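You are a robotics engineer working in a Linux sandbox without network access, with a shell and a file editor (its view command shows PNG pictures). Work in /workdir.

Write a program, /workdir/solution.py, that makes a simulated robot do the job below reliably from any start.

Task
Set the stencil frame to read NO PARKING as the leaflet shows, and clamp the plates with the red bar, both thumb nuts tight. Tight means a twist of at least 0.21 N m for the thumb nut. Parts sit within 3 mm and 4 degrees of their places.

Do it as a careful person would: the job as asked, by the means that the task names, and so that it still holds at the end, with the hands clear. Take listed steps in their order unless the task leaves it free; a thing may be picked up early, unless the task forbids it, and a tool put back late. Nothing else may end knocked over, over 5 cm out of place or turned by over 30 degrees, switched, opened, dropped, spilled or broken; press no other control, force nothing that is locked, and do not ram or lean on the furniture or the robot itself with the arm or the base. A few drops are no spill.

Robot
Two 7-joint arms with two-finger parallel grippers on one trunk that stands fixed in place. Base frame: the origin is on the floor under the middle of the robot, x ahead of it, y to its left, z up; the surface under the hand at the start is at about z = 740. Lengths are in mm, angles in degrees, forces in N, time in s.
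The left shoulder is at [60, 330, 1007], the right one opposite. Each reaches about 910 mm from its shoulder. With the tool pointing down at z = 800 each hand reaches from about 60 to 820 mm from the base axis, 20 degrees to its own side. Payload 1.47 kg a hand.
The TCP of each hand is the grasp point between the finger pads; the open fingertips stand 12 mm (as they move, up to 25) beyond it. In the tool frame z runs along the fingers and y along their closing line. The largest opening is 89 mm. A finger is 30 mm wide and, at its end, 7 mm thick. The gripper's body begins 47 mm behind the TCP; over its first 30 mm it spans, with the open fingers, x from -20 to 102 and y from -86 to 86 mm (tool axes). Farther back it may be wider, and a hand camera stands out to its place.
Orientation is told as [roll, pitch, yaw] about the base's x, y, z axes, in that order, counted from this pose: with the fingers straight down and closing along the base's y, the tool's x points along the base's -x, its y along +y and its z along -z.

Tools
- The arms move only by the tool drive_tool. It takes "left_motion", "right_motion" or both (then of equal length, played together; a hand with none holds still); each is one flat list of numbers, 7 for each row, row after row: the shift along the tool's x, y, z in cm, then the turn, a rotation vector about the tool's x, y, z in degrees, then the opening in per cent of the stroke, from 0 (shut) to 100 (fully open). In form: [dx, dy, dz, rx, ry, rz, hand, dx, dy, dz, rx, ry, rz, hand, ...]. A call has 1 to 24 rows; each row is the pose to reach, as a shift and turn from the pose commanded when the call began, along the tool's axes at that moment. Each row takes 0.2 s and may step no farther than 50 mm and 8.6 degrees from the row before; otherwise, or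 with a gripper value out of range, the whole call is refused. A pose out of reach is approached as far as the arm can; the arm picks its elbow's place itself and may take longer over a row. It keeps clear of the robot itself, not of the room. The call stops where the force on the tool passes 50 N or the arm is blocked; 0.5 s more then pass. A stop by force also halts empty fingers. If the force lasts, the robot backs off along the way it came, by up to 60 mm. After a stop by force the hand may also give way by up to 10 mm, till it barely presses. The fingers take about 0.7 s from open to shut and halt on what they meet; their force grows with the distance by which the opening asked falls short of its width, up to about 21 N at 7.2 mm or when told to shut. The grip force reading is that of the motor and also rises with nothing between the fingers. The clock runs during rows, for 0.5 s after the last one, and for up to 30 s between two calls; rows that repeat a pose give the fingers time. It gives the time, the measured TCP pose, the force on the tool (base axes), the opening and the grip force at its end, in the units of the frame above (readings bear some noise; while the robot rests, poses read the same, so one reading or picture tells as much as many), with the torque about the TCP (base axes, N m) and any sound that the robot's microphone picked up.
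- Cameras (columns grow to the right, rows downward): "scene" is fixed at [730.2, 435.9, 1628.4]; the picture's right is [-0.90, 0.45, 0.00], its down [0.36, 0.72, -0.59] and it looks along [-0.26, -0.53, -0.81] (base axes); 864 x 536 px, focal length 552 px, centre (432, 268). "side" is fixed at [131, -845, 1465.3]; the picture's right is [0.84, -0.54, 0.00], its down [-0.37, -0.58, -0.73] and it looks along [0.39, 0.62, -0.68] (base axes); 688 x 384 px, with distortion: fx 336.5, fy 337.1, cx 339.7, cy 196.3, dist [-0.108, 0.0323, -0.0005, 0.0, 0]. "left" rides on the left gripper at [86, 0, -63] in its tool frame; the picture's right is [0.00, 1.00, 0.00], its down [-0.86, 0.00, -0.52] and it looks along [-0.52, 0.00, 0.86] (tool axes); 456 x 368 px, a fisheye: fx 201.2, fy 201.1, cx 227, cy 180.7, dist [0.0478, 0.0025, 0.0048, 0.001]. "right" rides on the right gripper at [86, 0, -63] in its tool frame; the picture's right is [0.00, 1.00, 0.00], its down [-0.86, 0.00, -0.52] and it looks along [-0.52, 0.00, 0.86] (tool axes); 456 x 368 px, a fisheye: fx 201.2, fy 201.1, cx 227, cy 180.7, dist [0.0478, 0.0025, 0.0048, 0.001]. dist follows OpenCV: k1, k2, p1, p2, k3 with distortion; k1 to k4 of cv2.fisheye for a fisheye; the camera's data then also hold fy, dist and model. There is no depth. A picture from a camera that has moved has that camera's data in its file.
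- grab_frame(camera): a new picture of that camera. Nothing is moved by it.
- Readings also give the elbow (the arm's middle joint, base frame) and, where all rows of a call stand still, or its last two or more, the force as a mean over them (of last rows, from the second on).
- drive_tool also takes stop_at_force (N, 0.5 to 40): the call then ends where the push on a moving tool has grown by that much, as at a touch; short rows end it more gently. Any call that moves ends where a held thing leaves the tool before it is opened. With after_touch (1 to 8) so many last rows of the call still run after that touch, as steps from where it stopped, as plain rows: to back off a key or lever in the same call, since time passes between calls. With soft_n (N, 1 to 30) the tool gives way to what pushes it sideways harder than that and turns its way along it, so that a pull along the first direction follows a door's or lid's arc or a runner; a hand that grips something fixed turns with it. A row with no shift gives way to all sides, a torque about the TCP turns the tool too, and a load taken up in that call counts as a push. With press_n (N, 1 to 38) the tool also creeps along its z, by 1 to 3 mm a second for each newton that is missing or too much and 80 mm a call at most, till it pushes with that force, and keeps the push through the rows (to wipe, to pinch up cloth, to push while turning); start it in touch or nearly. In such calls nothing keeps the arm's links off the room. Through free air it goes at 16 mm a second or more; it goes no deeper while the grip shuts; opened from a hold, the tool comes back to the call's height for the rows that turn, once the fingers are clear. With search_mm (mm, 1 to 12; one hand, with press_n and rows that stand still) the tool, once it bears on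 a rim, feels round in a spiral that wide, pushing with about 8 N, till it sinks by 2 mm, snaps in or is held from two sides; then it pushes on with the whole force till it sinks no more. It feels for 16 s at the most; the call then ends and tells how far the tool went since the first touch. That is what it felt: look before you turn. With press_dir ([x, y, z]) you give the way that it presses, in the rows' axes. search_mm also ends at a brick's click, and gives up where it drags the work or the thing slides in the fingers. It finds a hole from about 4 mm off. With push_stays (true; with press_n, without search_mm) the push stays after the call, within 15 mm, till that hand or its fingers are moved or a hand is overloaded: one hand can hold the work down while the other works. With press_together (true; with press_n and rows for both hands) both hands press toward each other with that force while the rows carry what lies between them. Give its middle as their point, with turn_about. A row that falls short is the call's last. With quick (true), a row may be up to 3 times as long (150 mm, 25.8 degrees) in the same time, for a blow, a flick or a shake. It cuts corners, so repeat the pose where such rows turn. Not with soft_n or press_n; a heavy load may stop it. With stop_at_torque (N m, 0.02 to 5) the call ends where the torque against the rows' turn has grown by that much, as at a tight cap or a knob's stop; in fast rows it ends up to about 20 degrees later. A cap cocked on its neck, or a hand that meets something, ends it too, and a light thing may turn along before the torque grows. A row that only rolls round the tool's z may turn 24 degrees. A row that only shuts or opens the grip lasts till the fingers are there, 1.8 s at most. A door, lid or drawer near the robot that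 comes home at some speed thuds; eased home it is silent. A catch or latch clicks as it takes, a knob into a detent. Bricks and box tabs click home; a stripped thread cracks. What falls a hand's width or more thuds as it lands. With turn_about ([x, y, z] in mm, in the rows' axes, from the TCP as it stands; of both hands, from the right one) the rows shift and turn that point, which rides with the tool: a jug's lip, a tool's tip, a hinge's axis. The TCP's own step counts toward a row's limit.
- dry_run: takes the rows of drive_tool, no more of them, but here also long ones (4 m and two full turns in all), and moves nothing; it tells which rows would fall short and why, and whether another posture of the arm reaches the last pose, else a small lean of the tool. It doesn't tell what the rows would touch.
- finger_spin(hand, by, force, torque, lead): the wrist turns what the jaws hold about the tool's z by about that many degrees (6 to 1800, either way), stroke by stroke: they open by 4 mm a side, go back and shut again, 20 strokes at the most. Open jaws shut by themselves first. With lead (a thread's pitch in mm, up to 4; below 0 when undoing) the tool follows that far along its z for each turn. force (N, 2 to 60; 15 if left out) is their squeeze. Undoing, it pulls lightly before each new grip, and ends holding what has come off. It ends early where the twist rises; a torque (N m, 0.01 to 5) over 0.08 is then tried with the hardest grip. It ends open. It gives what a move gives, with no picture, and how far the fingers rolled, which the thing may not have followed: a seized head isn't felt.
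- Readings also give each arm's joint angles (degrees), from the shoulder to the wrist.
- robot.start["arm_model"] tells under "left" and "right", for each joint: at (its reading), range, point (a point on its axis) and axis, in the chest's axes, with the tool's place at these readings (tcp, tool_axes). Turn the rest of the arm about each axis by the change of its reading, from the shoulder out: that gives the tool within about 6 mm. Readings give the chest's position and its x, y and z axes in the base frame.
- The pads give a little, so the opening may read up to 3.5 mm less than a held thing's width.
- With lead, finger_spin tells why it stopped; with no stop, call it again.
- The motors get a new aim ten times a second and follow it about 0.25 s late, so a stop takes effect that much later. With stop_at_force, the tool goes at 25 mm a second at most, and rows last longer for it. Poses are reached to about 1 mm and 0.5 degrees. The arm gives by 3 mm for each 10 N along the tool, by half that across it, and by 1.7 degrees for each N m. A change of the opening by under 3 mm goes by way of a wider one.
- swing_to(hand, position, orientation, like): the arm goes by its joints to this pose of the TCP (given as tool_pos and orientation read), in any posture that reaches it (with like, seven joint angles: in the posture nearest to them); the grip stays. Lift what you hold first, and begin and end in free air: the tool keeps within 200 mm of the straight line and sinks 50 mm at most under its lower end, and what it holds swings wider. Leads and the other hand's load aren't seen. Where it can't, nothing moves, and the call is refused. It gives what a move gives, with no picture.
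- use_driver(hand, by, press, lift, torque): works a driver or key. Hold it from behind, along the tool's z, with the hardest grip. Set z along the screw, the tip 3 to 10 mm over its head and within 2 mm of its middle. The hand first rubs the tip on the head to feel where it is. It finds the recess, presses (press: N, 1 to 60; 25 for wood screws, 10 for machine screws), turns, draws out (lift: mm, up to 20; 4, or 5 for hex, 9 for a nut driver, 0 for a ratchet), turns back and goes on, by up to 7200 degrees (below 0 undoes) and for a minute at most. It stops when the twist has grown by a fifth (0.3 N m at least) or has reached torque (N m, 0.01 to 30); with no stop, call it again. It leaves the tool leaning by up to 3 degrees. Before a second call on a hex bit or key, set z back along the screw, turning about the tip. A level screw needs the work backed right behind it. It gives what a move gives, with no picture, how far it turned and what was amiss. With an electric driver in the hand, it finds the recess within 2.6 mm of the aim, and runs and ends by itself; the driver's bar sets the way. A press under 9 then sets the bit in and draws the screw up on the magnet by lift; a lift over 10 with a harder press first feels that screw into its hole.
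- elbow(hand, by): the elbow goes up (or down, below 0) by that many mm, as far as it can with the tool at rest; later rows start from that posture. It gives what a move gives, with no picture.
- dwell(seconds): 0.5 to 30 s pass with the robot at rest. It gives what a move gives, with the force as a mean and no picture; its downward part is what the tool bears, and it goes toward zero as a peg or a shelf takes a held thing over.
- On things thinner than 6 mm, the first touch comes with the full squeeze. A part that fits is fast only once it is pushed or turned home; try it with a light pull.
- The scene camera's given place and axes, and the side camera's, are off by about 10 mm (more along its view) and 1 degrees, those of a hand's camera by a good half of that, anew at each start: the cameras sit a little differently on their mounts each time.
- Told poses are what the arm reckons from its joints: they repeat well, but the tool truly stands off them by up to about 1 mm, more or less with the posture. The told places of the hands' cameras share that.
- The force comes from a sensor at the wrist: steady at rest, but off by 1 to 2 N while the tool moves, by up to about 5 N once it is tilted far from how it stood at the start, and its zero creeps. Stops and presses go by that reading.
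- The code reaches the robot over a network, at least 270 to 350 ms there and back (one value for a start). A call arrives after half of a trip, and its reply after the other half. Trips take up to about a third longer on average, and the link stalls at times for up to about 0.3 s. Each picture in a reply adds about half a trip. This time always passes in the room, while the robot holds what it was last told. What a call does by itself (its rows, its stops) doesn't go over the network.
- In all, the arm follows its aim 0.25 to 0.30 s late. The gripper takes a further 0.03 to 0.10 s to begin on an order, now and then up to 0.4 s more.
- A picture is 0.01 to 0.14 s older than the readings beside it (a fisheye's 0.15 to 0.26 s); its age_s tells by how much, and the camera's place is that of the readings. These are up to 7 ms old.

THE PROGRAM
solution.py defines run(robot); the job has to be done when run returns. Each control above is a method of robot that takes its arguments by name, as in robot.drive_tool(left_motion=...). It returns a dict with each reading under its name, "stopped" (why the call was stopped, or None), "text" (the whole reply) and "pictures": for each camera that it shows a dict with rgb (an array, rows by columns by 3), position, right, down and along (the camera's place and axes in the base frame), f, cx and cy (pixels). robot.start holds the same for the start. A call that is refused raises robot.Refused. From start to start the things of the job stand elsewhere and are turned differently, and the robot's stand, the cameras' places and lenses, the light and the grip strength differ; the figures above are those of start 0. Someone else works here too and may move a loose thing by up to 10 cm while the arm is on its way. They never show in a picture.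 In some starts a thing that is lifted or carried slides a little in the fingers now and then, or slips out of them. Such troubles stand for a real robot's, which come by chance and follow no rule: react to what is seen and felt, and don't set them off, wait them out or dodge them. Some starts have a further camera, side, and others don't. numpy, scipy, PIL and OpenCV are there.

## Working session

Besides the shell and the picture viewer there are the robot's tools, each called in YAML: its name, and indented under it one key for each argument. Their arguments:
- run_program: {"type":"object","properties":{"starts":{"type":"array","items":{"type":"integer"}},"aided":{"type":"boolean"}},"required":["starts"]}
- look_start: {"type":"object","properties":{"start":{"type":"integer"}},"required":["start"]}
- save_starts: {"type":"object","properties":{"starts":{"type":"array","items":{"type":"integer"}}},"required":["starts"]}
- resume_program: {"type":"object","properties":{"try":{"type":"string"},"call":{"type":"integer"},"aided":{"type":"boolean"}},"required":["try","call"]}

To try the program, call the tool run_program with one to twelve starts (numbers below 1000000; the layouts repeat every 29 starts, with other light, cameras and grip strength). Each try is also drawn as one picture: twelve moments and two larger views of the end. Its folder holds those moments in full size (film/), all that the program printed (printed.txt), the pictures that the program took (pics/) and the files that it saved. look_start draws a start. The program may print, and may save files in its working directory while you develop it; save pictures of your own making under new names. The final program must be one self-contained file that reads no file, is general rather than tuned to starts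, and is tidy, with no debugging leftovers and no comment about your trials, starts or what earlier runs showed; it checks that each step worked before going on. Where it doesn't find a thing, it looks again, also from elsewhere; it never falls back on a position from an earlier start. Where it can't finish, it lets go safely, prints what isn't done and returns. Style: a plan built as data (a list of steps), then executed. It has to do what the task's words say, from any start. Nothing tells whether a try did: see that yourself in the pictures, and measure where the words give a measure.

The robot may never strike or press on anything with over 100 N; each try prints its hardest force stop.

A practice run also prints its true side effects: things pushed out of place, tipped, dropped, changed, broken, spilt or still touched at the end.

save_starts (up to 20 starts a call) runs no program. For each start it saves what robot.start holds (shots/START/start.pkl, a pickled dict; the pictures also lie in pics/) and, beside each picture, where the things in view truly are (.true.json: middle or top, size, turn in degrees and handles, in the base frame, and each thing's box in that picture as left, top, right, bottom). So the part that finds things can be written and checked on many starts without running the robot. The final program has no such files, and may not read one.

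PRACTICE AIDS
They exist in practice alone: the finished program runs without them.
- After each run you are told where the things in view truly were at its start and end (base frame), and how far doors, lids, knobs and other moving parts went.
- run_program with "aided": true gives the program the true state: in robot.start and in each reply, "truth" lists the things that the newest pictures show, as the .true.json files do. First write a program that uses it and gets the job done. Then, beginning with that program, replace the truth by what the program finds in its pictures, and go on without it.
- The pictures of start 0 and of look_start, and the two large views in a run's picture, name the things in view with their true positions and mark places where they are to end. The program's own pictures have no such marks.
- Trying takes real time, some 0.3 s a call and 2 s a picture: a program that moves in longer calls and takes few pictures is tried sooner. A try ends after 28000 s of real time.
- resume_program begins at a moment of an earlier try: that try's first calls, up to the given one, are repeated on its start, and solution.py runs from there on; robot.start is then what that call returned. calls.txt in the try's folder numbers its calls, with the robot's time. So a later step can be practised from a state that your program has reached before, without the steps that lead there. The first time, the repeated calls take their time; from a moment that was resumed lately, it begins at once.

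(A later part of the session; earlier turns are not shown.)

View /workdir/v/a.png

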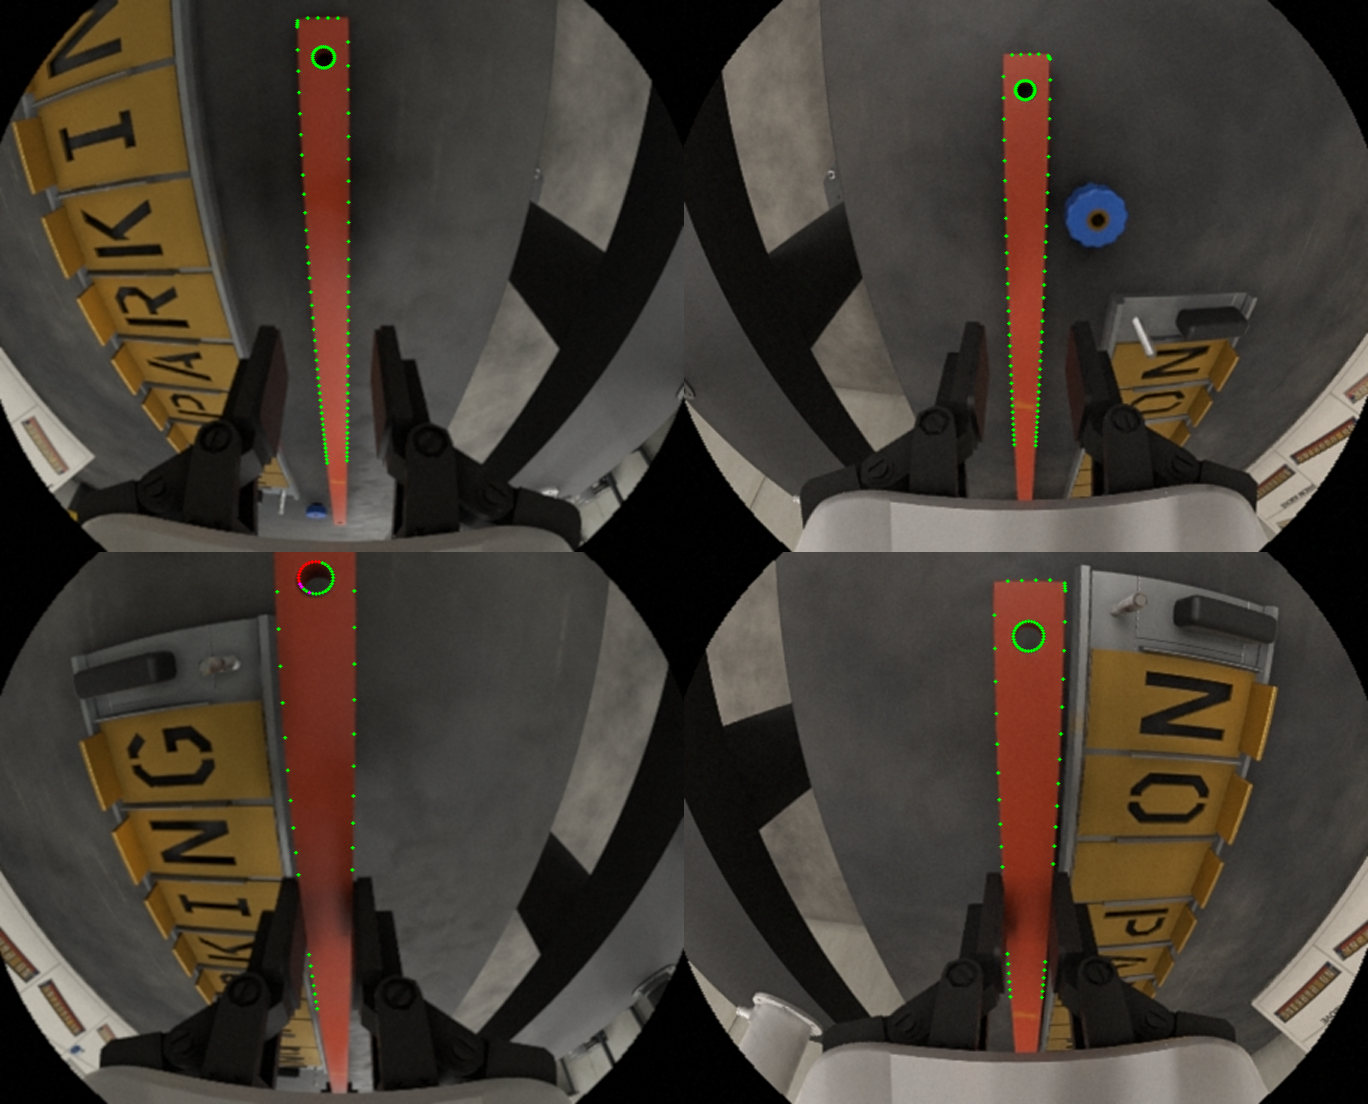

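```bash
cd /workdir; wc -l src/*.py; cat src/c_job.py
```

```text
  675 src/a_see.py
  273 src/b_move.py
  656 src/c_job.py
 1604 total


# ----------------------------------------------------------------------------------------- the job

HOVER = 45.0
TRIES = 20
SIGHT_ERROR = 2.0
SPOT_RADIUS = 63.0
NUT_SEAT_HEIGHT = TABLE + 23.0
SNUG, TIGHT = 0.1, 0.3  # N m
RIGHTING_LEANS = range(-35, 56, 10)
PINCH = 5.0  # how far the fingertips reach past the middle of a toppled nut's knob
NUDGES = (0, 1.3, -1.3, 2.6, -2.6, 3.9, -3.9)  # along the text, to feel for a plate's pocket

# Places to look from: ahead of the frame, to the arm's own side of it, height, winding of the wrist.
NEAR_LOOKOUTS = [(20, 270, 260, 35), (10, 70, 190, 80), (-10, 240, 140, 180), (10, 380, 190, 270)]
FAR_LOOKOUTS = [(130, 420, 200, 35), (30, 60, 200, 35), (0, 430, 200, 270), (-60, 300, 200, 180)]


@dataclass
class Grasp:
    hold: np.ndarray  # the tool's pose in the part's axes
    opening: float
    slack: tuple  # how far the part may slide in the fingers
    direct: bool  # whether the part can be fitted in this grasp, not only fetched
    cost: float
    kind: tuple  # the same for all grasps that put the fingertips in the same places


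def grasp_at(point, yaw, lean, opening, slack, direct=True, cost=0):
    """A grasp with the lowest corners of the fingertips level with this point of the part."""
    sine = np.sin(np.radians(lean))
    tips = pose(point, (0, 0, yaw)) @ pose((-8 * sine, 0, 13 * abs(sine)))
    hold = tips @ pose(turn=(0, lean, 0)) @ DOWN @ pose((0, 0, -fingertip(0)))
    return Grasp(hold, opening, slack, direct, cost + 0.4 * abs(lean), (point, yaw % 180))


def plate_grasps():
    """A plate is taken by its tab: on its faces, on its ends or, where room is short, by a corner or the top."""
    on_faces, on_ends = (5, 0.5, 5, 0.5, 8, 0.3), (0.5, 5, 5, 8, 0.5, 3)
    for yaw, lean in product((0, 180), range(-25, 46, 5)):  # a positive lean raises the camera
        yield grasp_at((0, TAB_Y, 8), yaw, lean, 22, on_faces)
        yield grasp_at((0, TAB_Y, 4), yaw + 90, lean, 52, on_ends, direct=False)
        if lean % 20 == 0:
            yield grasp_at((0, TAB_Y, 11), yaw, lean, 10, on_faces, cost=35)
            yield from (grasp_at((x, TAB_Y, 8), yaw, lean, 16, on_faces, direct=False, cost=35) for x in (-19, 19))


GRASPS = {
    PLATE: list(plate_grasps()),
    NUT: [grasp_at((0, 0, 5), yaw, lean, 42, (3, 3, 0.3, 1, 1, 0.1), direct=not lean)
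          for yaw in range(0, 360, 15) for lean in (0, -20, 20)],
}
BAR_GRASPS = {side: [grasp_at((-side * x, 0, 7), 90 - side * 90, lean, 34, (10, 3, 1, 1, 0.3, 1))
                     for x in range(125, 246, 15) for lean in range(-20, 21, 10)] for side in (-1, 1)}


def overhang(aside, lean, tilt):
    """How far leaning fingertips reach below a tilted nut whose knob they hold this far aside of their middle."""
    sine, cosine = np.sin(np.radians(lean)), np.cos(np.radians(lean))
    return max(0, PINCH * cosine + 15 * abs(sine) - aside * sine - np.interp(tilt, (0, 110, 180), (11.5, 13, 4.5)))


def righting_grasps(where):
    """Grasps of a toppled nut at this pose, each with the attitude in which it can be set down.

    Those across its rim lean, and the opposite lean rights it; the others only get it out of a corner."""
    tilt, knob = tilt_of(where), (where @ KNOB)[:3, 3]
    heading = np.degrees(np.arctan2(where[1, 2], where[0, 2]))
    for yaw, sense, lean in product([heading] if tilt < 160 else range(0, 360, 30), (1, -1), RIGHTING_LEANS):
        last = np.clip(lean - sense * tilt, RIGHTING_LEANS[0], RIGHTING_LEANS[-1])
        rest = tilt - abs(last - lean)
        misfit, aside = min((9 * overhang(x, lean, tilt) + 3 * overhang(x, last, rest) + 0.3 * abs(x), x)
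                            for x in range(-9, 10))
        level = pose(knob, (0, 0, yaw))
        hand = pose((0, 0, overhang(aside, lean, tilt)), (0, 0, 90 - 90 * sense)) @ pose(turn=(0, lean, 0))
        hold = inv(where) @ level @ hand @ pose((-aside, 0, fingertip(0) - PINCH)) @ DOWN
        grasp = Grasp(hold, 42, ANYHOW, False, 0.4 * abs(lean) + 2 * rest + misfit, ("rim",))
        yield grasp, pose(turn=(0, rest - tilt, 0)) @ inv(level) @ where
    attitude = pose(-knob) @ where
    for yaw, aside in product(range(0, 360, 15), (0, -8, 8)):
        grasp = grasp_at((0, 0, overhang(0, 0, tilt) - PINCH), yaw, 0, 40, ANYHOW, False, 2 * tilt + 20 + abs(aside))
        yield replace(grasp, hold=inv(attitude) @ grasp.hold @ pose((aside, 0, 0)), kind=(yaw % 180 // 45,)), attitude


def rightwards(bar):
    """Of the two poses that describe how the bar lies, the one whose x points to the robot's right."""
    return bar if bar[1, 0] < 0 else bar @ pose(turn=(0, 0, 180))


def spanning(left, right):
    """The pose of the bar with its holes at these points."""
    along = unit(right - left)
    across = unit(np.cross((0, 0, 1), along))
    result = pose((left + right) / 2)
    result[:3, :3] = np.c_[along, across, np.cross(along, across)]
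    return result


class Job:
    def __init__(self, robot):
        self.hands = Hands(robot)
        self.arms = self.hands.arms
        self.frame = None
        self.leaflet = None
        self.loose = []
        self.fitted = {}
        self.sources = {}  # where each loaded hand stood as it took its part

    # ---- what stands where

    def screens(self, *but):
        """The (pose, boxes) pairs of all that may hide a part or stand in a finger's way."""
        parts = [part for part in [*self.loose, *self.fitted.values()] if part not in but]
        return [(part.pose, part.shape.boxes) for part in parts]

    def fixed_screens(self):
        fitted = [(part.pose, part.shape.boxes) for part in self.fitted.values()]
        return [(self.leaflet, LEAFLET.boxes), (self.frame, FRAME.screens), *fitted]

    def lies_free(self, part):
        """Whether the part lies flat on the table, clear of the frame."""
        rim = np.c_[part.shape.edges[:, :3], np.zeros(len(part.shape.edges))]
        flat = laid_flat(part.pose)
        return norm(offset(flat, part.pose)) < 2 and clearance(flat, rim, [(self.frame, FRAME.boxes)]) > 0

    def other(self, arm):
        return next(other for other in self.arms if other is not arm)

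    def arm_for(self, where):
        """The arm on whose side of the frame's middle this place lies."""
        return max(self.arms, key=lambda arm: arm.side * (where[1, 3] - self.frame[1, 3]))

    def tall_things(self, arm):
        things = [(self.other(arm).pose, [((-60, 105), (-75, 75), (-330, 25))])]
        if self.leaflet is not None:
            things.append((self.leaflet, [((-215, 215), (0, 300), (-175, 0))]))
        return things

    def roomy(self, arm, places):
        """Those of these tool poses that the arm reaches with room to spare."""
        balls, things = hand_balls(arm.grip), self.tall_things(arm)[1:]
        return [place for place in places if arm.reaches(place) and clearance(place, balls, things) > 20]

    def lookout(self, arm, ahead, aside, height, winding):
        x, y, _ = self.frame[:3, 3]
        return arm.upright((max(x, 410) + ahead, y + arm.side * aside, TABLE + height), winding)

    def facing_frame(self, arm, place):
        """The upright tool pose at this place that has the camera most nearly over the frame."""
        mark = self.frame @ pose((0.97 * placed(inv(self.frame), place)[0], 50, 0))
        tools = [arm.upright(place, winding) for winding in range(35, 330, 5)]
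        return min(tools, key=lambda tool: apart(tool @ CAMERA_MOUNT, mark))

    def park(self, arm):
        place = arm.upright((390, self.frame[1, 3] / 2 + arm.side * 500, TABLE + 170), 120)
        if apart(arm.pose, place) > 25:
            self.hands.travel(arm, place, self.tall_things(arm))

    def go(self, arm, target, load=()):
        other = self.other(arm)
        if min(other.side * (other.pose[1, 3] - where[1, 3]) for where in (arm.pose, target)) < 380:
            self.park(other)
        self.hands.travel(arm, target, self.tall_things(arm), load)

    def notice(self, views, near=None):
        """Enter the loose parts that these views show."""
        screens = self.fixed_screens()
        found = find_plates(views, screens, near) + find_nuts(views, screens, near)
        if "bar" not in self.fitted and not any(part.name == "bar" for part in self.loose):
            found += find_bar(views, screens)
        for part in found:
            def same(other):
                return other.shape is part.shape and apart(other.pose, part.pose) < 20
            if not any(map(same, self.fitted.values())):
                self.loose = [other for other in self.loose if not same(other)] + [part]

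    def seek(self, name):
        """The loose parts of this name; looks round if none is known."""
        lookouts = [(arm, place) for places in (FAR_LOOKOUTS, NEAR_LOOKOUTS) for arm in self.arms for place in places]
        views = []
        while not any(part.name == name for part in self.loose):
            require(lookouts, "the part is nowhere to be seen")
            arm, place = lookouts.pop(0)
            arm.grip = FULL_OPENING
            self.go(arm, self.lookout(arm, *place))
            views.append(self.hands.look(arm))
            self.notice(views)
        return [part for part in self.loose if part.name == name]

    def note_fitted(self, key, part, where):
        self.loose.remove(part)
        self.fitted[key], part.pose = part, where

    def look_round(self, arm, near):
        """Look from higher up at a place where a part has gone missing."""
        azimuth, distance = arm.stance(near @ DOWN)[:2]
        winding = np.clip(arm.stance(arm.pose)[3], 35, 325)
        distances = np.arange(np.clip(distance, 300, 640), 280, -20)
        places = [arm.pose_at(azimuth, shorter, TABLE + 170, winding) for shorter in distances]
        arm.grip = FULL_OPENING
        self.go(arm, [*self.roomy(arm, places), places[-1]][0])
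        self.notice([self.hands.look(arm)], near)

    def frame_in(self, view, held=None, where=None):
        """The frame's pose as this view shows it past a held part; takes note if the frame has shifted."""
        screens = self.screens(held, *(part for part in self.fitted.values() if part.shape is not NUT))
        screens += [(where, held.shape.boxes)] if held else []
        guess = self.frame
        if "bar" in self.fitted:
            guess = laid_flat(fit(BAR, self.frame @ BAR_SEAT, [view], LYING, 20, screens).pose @ inv(BAR_SEAT))
        found = best_of(fit(assembly(self.fitted), guess, [view], NUDGED, span, screens) for span in (4, 10))
        if found.support < 0.6:
            found = max(found, find_frame(view, LYING, self.frame, self.fitted, screens),
                        key=lambda other: other.support - apart(other.pose, self.frame) / 500)
            require(found.support > 0.5, "the frame is not where it was")
        seen = laid_flat(found.pose)
        drift = apart(seen @ inv(self.frame) @ view.camera, view.camera)
        shift = between(self.frame, seen, 1 - SIGHT_ERROR / max(drift, SIGHT_ERROR)) @ inv(self.frame)
        self.frame = shift @ self.frame
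        for part in self.fitted.values():
            part.pose = shift @ part.pose
        return found.pose

    # ---- picking and carrying

    def awkwardness(self, arm, grasp, where, obstacles):
        """How badly the hand stands when it holds a part at this pose; infinite if it cannot."""
        tool, balls = where @ grasp.hold, hand_balls(grasp.opening)
        if not (arm.reaches(tool) and arm.reaches(raised(tool, HOVER))):
            return np.inf
        room = clearance(tool, balls, self.tall_things(arm)[1:])
        if room <= 0 or np.min(placed(tool, balls[:, :3])[:, 2] - balls[:, 3]) < TABLE:
            return np.inf
        stretch, winding, bend = arm.stretch(tool), arm.stance(tool)[3], arm.wrist_bend(tool)
        excesses = [0.3 * (stretch - 600), 0.2 * (190 - stretch), 0.2 * (abs(winding - 180) - 120),
                    0.7 * (20 - bend), -10 * bend, 0.5 * (30 - room), 8 * (5 - clearance(tool, balls, obstacles)),
                    0.03 * arm.side * (self.frame[1, 3] - tool[1, 3])]
        return grasp.cost + sum(max(0.0, excess) for excess in excesses)

    def best_way(self, part, start, goal, direct=True):
        """The easiest way to bring a part from one pose to another: cost, arm, grasp and last pose."""
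        obstacles = self.screens(part) + [(self.frame, FRAME.boxes)]
        facing = {arm: self.facing_frame(arm, goal[:3, 3]) for arm in self.arms}
        ways = [(np.inf, None, None, goal)]
        for arm, grasp in product(self.arms, GRASPS[part.shape]):
            cost = self.awkwardness(arm, grasp, start, obstacles) if grasp.direct or not direct else np.inf
            if cost < np.inf:
                end = goal
                if part.shape is NUT:
                    end = pose(goal[:3, 3], (0, 0, yaw_of(facing[arm]) - yaw_of(grasp.hold)))
                cost += self.awkwardness(arm, grasp, end, [] if direct else obstacles)
                cost += 40 * part.failed.count(grasp.kind) if start is part.pose else 0
                windings = [arm.stance(tool)[3] for tool in (arm.pose, start @ grasp.hold, end @ grasp.hold)]
                ways.append((cost + 0.01 * np.abs(np.diff(windings)).sum(), arm, grasp, end))
        return min(ways, key=lambda way: way[0])

    def free_spots(self, part, goal):
        """A few free spots on the table that are handy for a part on its way to a goal."""
        obstacles = self.screens(part) + [(self.frame, FRAME.boxes)] + self.tall_things(self.arms[0])[1:]
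        steps = product(range(-120, 241, 20), range(-450, 451, 30))
        spots = [on_table(*(self.frame[:2, 3] + step), 0) for step in steps]
        spots = [spot for spot in spots if clearance(spot, POINT, obstacles) > SPOT_RADIUS]
        shoulders = [pose(self.arm_for(where).shoulder) for where in (part.pose, goal)]
        spots.sort(key=lambda spot: max(520, *(apart(spot, shoulder) for shoulder in shoulders))
                   + 0.1 * apart(spot, part.pose))
        return [spot @ pose(turn=(0, 0, yaw)) for spot, yaw in product(spots[:12:2], range(0, 360, 45))]

    def best_stopover(self, part, goal):
        """The easiest way to a free spot from which the part can be taken on to its goal."""
        ways = [(np.inf, None, None, goal)]
        for spot in self.free_spots(part, goal):
            cost, arm, grasp, stop = self.best_way(part, part.pose, spot, direct=False)
            if cost < min(way[0] for way in ways):
                ways.append((cost + self.best_way(part, stop, goal)[0], arm, grasp, stop))
        return min(ways, key=lambda way: way[0])

    def best_righting(self, nut):
        """The easiest way to turn a toppled nut towards upright over a free spot."""
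        obstacles = self.screens(nut) + [(self.frame, FRAME.boxes)]
        spots = self.free_spots(nut, nut.pose)
        ways = [(np.inf, None, None, nut.pose)]
< truncated lines 288-354 >
...  self.sources = {}
        self.hands.lift(arms, HOVER)

    def stand_up(self, nut):
        """Take a toppled nut with the hand leaning one way, and set it down leaning the other."""
        _, arm, grasp, stop = self.best_righting(nut)
        self.pick(arm, nut, grasp)
        self.go(arm, raised(stop, HOVER - 15) @ grasp.hold)
        self.hands.move({arm: stop @ grasp.hold}, step=10)
        self.hands.lower({arm: raised(stop, -25) @ grasp.hold})
        nut.pose = arm.pose @ inv(grasp.hold)
        self.let_go([arm], grasp.opening)
        require(not nut.is_toppled_nut(), "the nut has to be turned further")
        nut.pose = laid_flat(nut.pose)

    def fetch(self, name, goal):
        """Pick a part up in a grasp that suits its goal, moving it closer first if there is none."""
        side = self.arm_for(goal).side
        part = min(self.seek(name), key=lambda part: (self.lies_free(part), -side * part.pose[1, 3]))
        if part.is_toppled_nut():
            self.stand_up(part)
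        cost, arm, grasp, end = self.best_way(part, part.pose, goal)
        if cost > 30:
            detour, helper, first_grasp, stop = self.best_stopover(part, goal)
            if detour + 15 < cost:
                _, held = self.carry(helper, part, first_grasp, self.pick(helper, part, first_grasp), stop)
                self.hands.move({helper: raised(stop, 10) @ inv(held)})
                self.hands.lower({helper: raised(stop, -3) @ inv(held)})
                self.let_go([helper], first_grasp.opening)
                cost, arm, grasp, end = self.best_way(part, part.pose, goal)
        return arm, part, grasp, self.pick(arm, part, grasp), end

    def bring_back(self):
        """Bring the held part back over the place where it was taken."""
        targets = {arm: raised(source, HOVER) for arm, source in self.sources.items()}
        self.hands.lift(targets, max(2, *(target[2, 3] - arm.pose[2, 3] for arm, target in targets.items())))
        if len(targets) == 1:
            self.go(*targets.popitem())
        else:
            self.hands.move(targets, step=15)

    def recover(self):
        """Set down whatever the hands hold, where it came from if they can, and raise them."""
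        if self.sources and all(arm.holds_something() for arm in self.sources):
            with suppress(Trouble):
                self.bring_back()
        self.sources = {}
        loaded = [arm for arm in self.arms if arm.holds_something()]
        if loaded:
            self.hands.lower({arm: raised(arm.pose, TABLE + fingertip(0) + 3 - arm.pose[2, 3]) for arm in loaded})
            self.hands.set_grip(loaded, max(arm.opening for arm in loaded) + 14)
        for arm in self.arms:
            if arm.pose[2, 3] < TABLE + 85:
                self.hands.lift([arm], TABLE + 90 - arm.pose[2, 3])

    # ---- the steps

    def locate_frame(self):
        for x, y, winding in ((430, 300, 35), (430, 200, 90), (460, 220, 55)):
            fits = []
            for arm in self.arms:
                self.hands.swing(arm, arm.upright((x, arm.side * y, TABLE + 260), winding))
            for arm in self.arms:
                fits.append(find_frame(self.hands.look(arm), UNCALIBRATED))
            if min(found.support for found in fits) > 0.5 and norm(offset(fits[0].pose, fits[1].pose)) < 45:
                self.frame = laid_flat(between(fits[0].pose, fits[1].pose, 0.5))
                return
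        raise Trouble("the frame is nowhere to be seen")

    def survey(self):
        """Calibrate the hand cameras on the frame, and find the leaflet and the parts."""
        views, frames = [], []
        for arm in self.arms:
            arm.mount = CAMERA_MOUNT
        self.locate_frame()
        for arm in self.arms:
            self.park(self.other(arm))
            for lookout in NEAR_LOOKOUTS:
                self.hands.swing(arm, self.lookout(arm, *lookout))
                views.append(self.hands.look(arm))
            found = calibrate(arm, [view for view in views if view.arm is arm], self.frame)
            require(found.support > 0.65, "the pictures of the frame disagree")
            frames.append(found.pose)
            self.frame = between(frames[0], frames[-1], 0.5)
        require(apart(*frames) < 4, "the two cameras disagree")
        leaflet = find_leaflet(views)
        require(leaflet.support > 0.4, "the leaflet is nowhere to be seen")
        self.leaflet = leaflet.pose
        self.notice(views)

    def feel_for_pocket(self, arm, goal, held):
        """Set the held plate down here and there till it sinks between the dividers."""
        def touch_down(nudge):
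            seat = goal @ pose((nudge, 0, 0)) @ inv(held)
            self.hands.move({arm: raised(seat, 11)}, step=10)
            self.hands.lower({arm: raised(seat, -3)})
            return arm.pose[2, 3] - seat[2, 3]

        heights = []
        for nudge in NUDGES:
            heights.append(touch_down(nudge))
            if heights[-1] < 2 or np.ptp(heights) > 3:
                break
        if heights[-1] > min(heights) + 2:
            touch_down(NUDGES[np.argmin(heights)])

    def inspect(self, indices):
        """Read and measure these plates in the frame from two places; any that is amiss counts as loose again."""
        middle = np.clip(np.mean(indices), 2, len(TEXT) - 3)
        arm = self.arm_for(self.frame @ pocket(middle))
        arm.grip = FULL_OPENING
        views, frames = [], []
        for step in (-1, 1):
            self.go(arm, self.facing_frame(arm, placed(self.frame @ pocket(middle + step), (0, -70, 110))))
            views.append(self.hands.look(arm))
            frames.append(self.frame_in(views[-1]))
        for view, frame in zip(views, frames):
            view.tool = self.frame @ inv(frame) @ view.tool
        for index in indices:
            plate = self.fitted.pop(index)
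            if pocket_shows(TEXT[index], plate.pose, views, self.fixed_screens()):
                self.fitted[index] = plate
            else:
                self.loose.append(plate)

    def set_plate(self, index):
        """Lay the right plate into this pocket unless it has one."""
        if index in self.fitted:
            return
        arm, plate, grasp, held, goal = self.fetch(TEXT[index], self.frame @ pocket(index))
        beside = [goal @ pose((shift, 0, 0)) for shift in (45, 30, 15) if held[0, 0] < 0]
        beside = [where for where in beside if arm.reaches(raised(where, HOVER) @ inv(held))]
        view, held = self.carry(arm, plate, grasp, held, [*beside, goal][0])
        plate.pose = goal = self.frame_in(view, plate, view.tool @ held) @ pocket(index)
        self.hands.move({arm: raised(goal, 38) @ inv(held)})
        self.feel_for_pocket(arm, goal, held)
        self.let_go([arm], 14)

        seated = pocket_shows(TEXT[index], goal, [self.hands.look(arm)], self.fixed_screens())
        self.note_fitted(index, plate, self.frame @ pocket(index))
        if not seated:
            self.inspect([index])
        require(index in self.fitted, "the plate does not lie in its pocket")

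    def check_text(self):
        """Read the plates in the frame, and set again those that are amiss."""
        for index in range(len(TEXT)):
            self.set_plate(index)
        self.inspect(range(5))
        self.inspect(range(5, len(TEXT)))
        require(len(self.fitted) == len(TEXT), "a plate is amiss")

    def pick_bar(self, bar):
        """Both hands take the bar, each with its camera over one hole; gives their poses in its axes."""
        bar.pose, goal = rightwards(bar.pose), rightwards(self.frame @ BAR_SEAT)
        obstacles = self.screens(bar) + [(self.frame, FRAME.boxes)]
        grasps, views = {}, []
        for arm in self.arms:
            costs = [self.awkwardness(arm, grasp, bar.pose, obstacles) + self.awkwardness(arm, grasp, goal, [])
                     + 0.1 * abs(abs((grasp.hold @ CAMERA_MOUNT)[0, 3]) - STUD_X) for grasp in BAR_GRASPS[arm.side]]
            require(min(costs) < np.inf, "the bar is out of reach")
            grasps[arm] = BAR_GRASPS[arm.side][np.argmin(costs)]
        for arm in sorted(self.arms, key=lambda arm: arm.side * (arm.pose[1, 3] - self.frame[1, 3])):
            arm.grip = grasps[arm].opening
            self.hands.travel(arm, raised(bar.pose @ grasps[arm].hold, HOVER), self.tall_things(arm))
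            views.append(self.hands.look(arm))
        require(self.confirm(bar, views), "the bar does not lie where it was seen")
        self.take({arm: bar.pose @ grasp.hold for arm, grasp in grasps.items()})
        return {arm: inv(bar.pose) @ source for arm, source in self.sources.items()}

    def lay_bar(self):
        bar = self.seek("bar")[0]
        holds = self.pick_bar(bar)
        beside = rightwards(self.frame @ BAR_SEAT @ pose((0, -40, HOVER - 3)))
        way = paced(lambda share: between(raised(bar.pose, HOVER), beside, share), step=25, turn=2)
        self.hands.follow({arm: [where @ hold for where in way] for arm, hold in holds.items()})

        holes, studs = [], []
        for arm in self.arms:
            view = self.hands.look(arm)
            found = fit(BAR, view.tool @ inv(holds[arm]), [view], BAR_GRASPS[arm.side][0].slack)
            require(found.support > 0.5, "the bar is no longer in the fingers")
            frame = self.frame_in(view, bar, found.pose)
            holes.append(placed(found.pose, (-arm.side * STUD_X, 0, 0)))
            studs.append(placed(rightwards(frame @ BAR_SEAT), (-arm.side * STUD_X, 0, 0)))
        goal = spanning(*studs)
        seats = {arm: goal @ inv(spanning(*holes)) @ arm.pose for arm in self.arms}

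        def over_seats(height):
            return {arm: raised(seat, height) for arm, seat in seats.items()}

        def gap():
            return max(arm.pose[2, 3] - seat[2, 3] for arm, seat in seats.items())

        self.hands.move(over_seats(42), step=15)
        self.hands.move(over_seats(35))
        self.hands.lower(over_seats(-3), force=8)
        if gap() > 20:
            self.hands.wiggle(self.arms, 3.5)
            self.hands.lower(over_seats(-3), force=8)
        require(gap() < 20, "the bar does not go over the studs")
        self.let_go(self.arms, 32)

        found = fit(BAR, goal, [self.hands.look(arm) for arm in self.arms], LYING, 4)
        bar.pose = found.pose
        require(found.support > 0.6 and apart(found.pose, goal) < 4, "the bar does not lie on the plates")
        self.note_fitted("bar", bar, self.frame @ BAR_SEAT)

    def thread_nut(self, side):
        arm, nut, grasp, held, goal = self.fetch("nut", self.frame @ stud(side))
        view, held = self.carry(arm, nut, grasp, held, raised(goal, -20))
        goal[:3, 3] = (self.frame_in(view, nut, view.tool @ held) @ stud(side))[:3, 3]

        def depth():
            require(arm.holds_something(), "the nut is no longer in the fingers")
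            return -offset(goal, arm.pose @ held)[2]

        doubt = norm((held @ grasp.hold)[:3, 3])  # a nut that has slid aside may as well have slid up or down
        self.hands.move({arm: raised(goal, 7 + doubt) @ inv(held)}, step=10)
        self.hands.lower({arm: raised(goal, -8 - doubt) @ inv(held)}, step=1)
        sunk = depth() + 4
        for search in ({}, {"search_mm": 6}):
            if depth() < min(sunk, 4.5 + doubt):
                self.hands.press(arm, **search)
        require(depth() > min(sunk, 3), "the nut does not go on the stud")
        self.note_fitted(("nut", side), nut, arm.pose @ held)
        self.sources = {}
        self.hands.spin(arm, 450, SNUG)
        self.let_go([arm], grasp.opening)

    def set_nut(self, side):
        """Put a nut on this stud unless it has one, and measure it; gives the tool pose to turn it in."""
        if ("nut", side) not in self.fitted:
            self.thread_nut(side)
        nut, grasp = self.fitted["nut", side], GRASPS[NUT][0]
        arm = self.arm_for(nut.pose)
        arm.grip = grasp.opening
        self.go(arm, raised(self.facing_frame(arm, (nut.pose @ grasp.hold)[:3, 3]), 25))
        view = self.hands.look(arm)
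        x, y, _ = (self.frame_in(view) @ stud(side))[:3, 3]
        found = fit(NUT, pose((x, y, nut.pose[2, 3])), [view], (0.3, 0.3, 10, 0.3, 0.3, 0.1))
        if found.support < 0.3:
            del self.fitted["nut", side]
            self.look_round(arm, nut.pose)
        require(found.support > 0.6 and norm(found.pose[:2, 3] - (x, y)) < 3, "the nut is not on its stud")
        nut.pose = pose(found.pose[:3, 3])
        return arm, nut, self.facing_frame(arm, (nut.pose @ grasp.hold)[:3, 3])

    def turn_nut(self, side, torque, play=-np.inf):
        """Screw a nut down till it takes this torque, or has only this much play over the bar."""
        resists = False
        for _ in range(6):
            arm, nut, tool = self.set_nut(side)
            gap = nut.pose[2, 3] - NUT_SEAT_HEIGHT
            if resists or gap < play + 0.5:
                require(gap < 2, "the nut binds above the bar")
                return
            require(not self.hands.lower({arm: tool}, step=5), "the fingers met something")
            resists = self.hands.spin(arm, min(900, 360 * (gap - play) / THREAD_PITCH), torque)
            self.hands.lift([arm], 25)
        raise Trouble("the nut does not go down")

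    def withdraw(self):
        for arm in self.arms:
            self.hands.lift([arm], 40)
            self.park(arm)


# The studs stand beyond the plates, so a nut that bears alone would lever the bar's other end up.
PLAN = [
    ("find the frame and the parts", Job.survey),
    *((f"set plate {index + 1}, '{letter}'", Job.set_plate, index) for index, letter in enumerate(TEXT)),
    ("check the text", Job.check_text),
    ("lay the bar over the studs", Job.lay_bar),
    ("set the first nut on its stud", Job.set_nut, -1),
    ("run the first nut down", Job.turn_nut, -1, SNUG, 0.7),
    ("set the second nut on its stud", Job.set_nut, 1),
    ("run the second nut down", Job.turn_nut, 1, SNUG),
    ("tighten the first nut", Job.turn_nut, -1, TIGHT),
    ("tighten the second nut", Job.turn_nut, 1, TIGHT),
    ("check that the first nut is still tight", Job.turn_nut, -1, TIGHT),
    ("check that the second nut is still tight", Job.turn_nut, 1, TIGHT),
    ("take the hands away", Job.withdraw),
]


def carry_out(job, title, action, *arguments):
    """Try a step till it works; gives whether it did."""
    for _ in range(TRIES):
        try:
            action(job, *arguments)
            return True
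        except Trouble as trouble:
            print(f"{title}: {trouble}")
        try:
            job.recover()
        except Trouble as trouble:
            print(f"letting go: {trouble}")
    return False


def run(robot):
    job = Job(robot)
    for number, step in enumerate(PLAN):
        if not carry_out(job, *step):
            print("Not done:", "; ".join(title for title, *_ in PLAN[number:]))
            return
    print(f"The frame reads {TEXT} and is clamped.")
```

```bash
cd /workdir; sed -n 286,356p src/c_job.py
```

```text
            if cost + grasp.cost < min(way[0] for way in ways):
                stops = [raised(spot, 30) @ attitude for spot in spots]
                ways += [(cost + self.awkwardness(arm, grasp, stop, obstacles), arm, grasp, stop) for stop in stops]
        return min(ways, key=lambda way: way[0])

    def confirm(self, part, views):
        """Measure a loose part from close by; gives whether it is the same and about where it was."""
        found = IDENTIFY[part.shape](part.pose, views, self.fixed_screens())
        if found is None:
            self.loose.remove(part)
            self.look_round(views[0].arm, part.pose)
            return False
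        if found.name != part.name or norm(offset(part.pose, found.pose)) > 12:
            self.loose[self.loose.index(part)] = found
            return False
        part.pose = found.pose
        return True

    def take(self, targets):
        """Sink onto these grasps, shut the fingers and lift."""
        if self.hands.lower(targets, step=5):
            require(all(arm.pose[2, 3] < targets[arm][2, 3] + 3 for arm in targets), "the fingers met something")
            self.hands.move({arm: raised(arm.pose, 1) for arm in targets})
        self.hands.set_grip(targets, 0)
        require(all(arm.holds_something() for arm in targets), "the fingers closed on nothing")
        self.sources = {arm: arm.pose for arm in targets}
        self.hands.lift(targets, HOVER)

    def pick(self, arm, part, grasp):
        """Take a loose part and lift it; gives its pose in the tool's axes."""
        if arm is None:
            self.loose.remove(part)
            self.look_round(self.arm_for(part.pose), part.pose)
            raise Trouble("no hand can take the part where it was seen")
        arm.grip = grasp.opening
        hover, views = raised(part.pose @ grasp.hold, HOVER), []
        turns = [] if self.lies_free(part) else [70, -70, 40, -40]
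        turned = [arm.pose_at(*arm.stance(hover) + (0, 0, 10, turn, 0, 0, 0)) for turn in turns]
        for place in [*self.roomy(arm, turned)[:1], hover]:
            self.go(arm, place)
            views.append(self.hands.look(arm))
        require(self.confirm(part, views), "the part does not lie where it was seen")
        part.failed.append(grasp.kind)
        self.take({arm: part.pose @ grasp.hold})
        part.failed.clear()
        held = inv(self.sources[arm]) @ part.pose
        held[1, 3] = inv(grasp.hold)[1, 3]
        return held

    def carry(self, arm, part, grasp, held, goal):
        """Bring the held part over a pose; gives a view from there and how the part now sits."""
        try:
            self.go(arm, raised(goal, HOVER) @ inv(held), placed(held, corners(part.shape.boxes)))
        finally:
            part.pose = laid_flat(arm.pose @ held)
        view = self.hands.look(arm)
        found = best_of(fit(part.shape, view.tool @ held, [view], grasp.slack, span, self.screens(part))
                        for span in (3, 6, 12))
        require(found.support > 0.5, "the part is no longer in the fingers")
        return view, inv(view.tool) @ found.pose

    def let_go(self, arms, opening):
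        self.hands.set_grip(arms, opening)
        self.sources = {}
        self.hands.lift(arms, HOVER)

    def stand_up(self, nut):
        """Take a toppled nut with the hand leaning one way, and set it down leaning the other."""
        _, arm, grasp, stop = self.best_righting(nut)
        self.pick(arm, nut, grasp)
        self.go(arm, raised(stop, HOVER - 15) @ grasp.hold)
```

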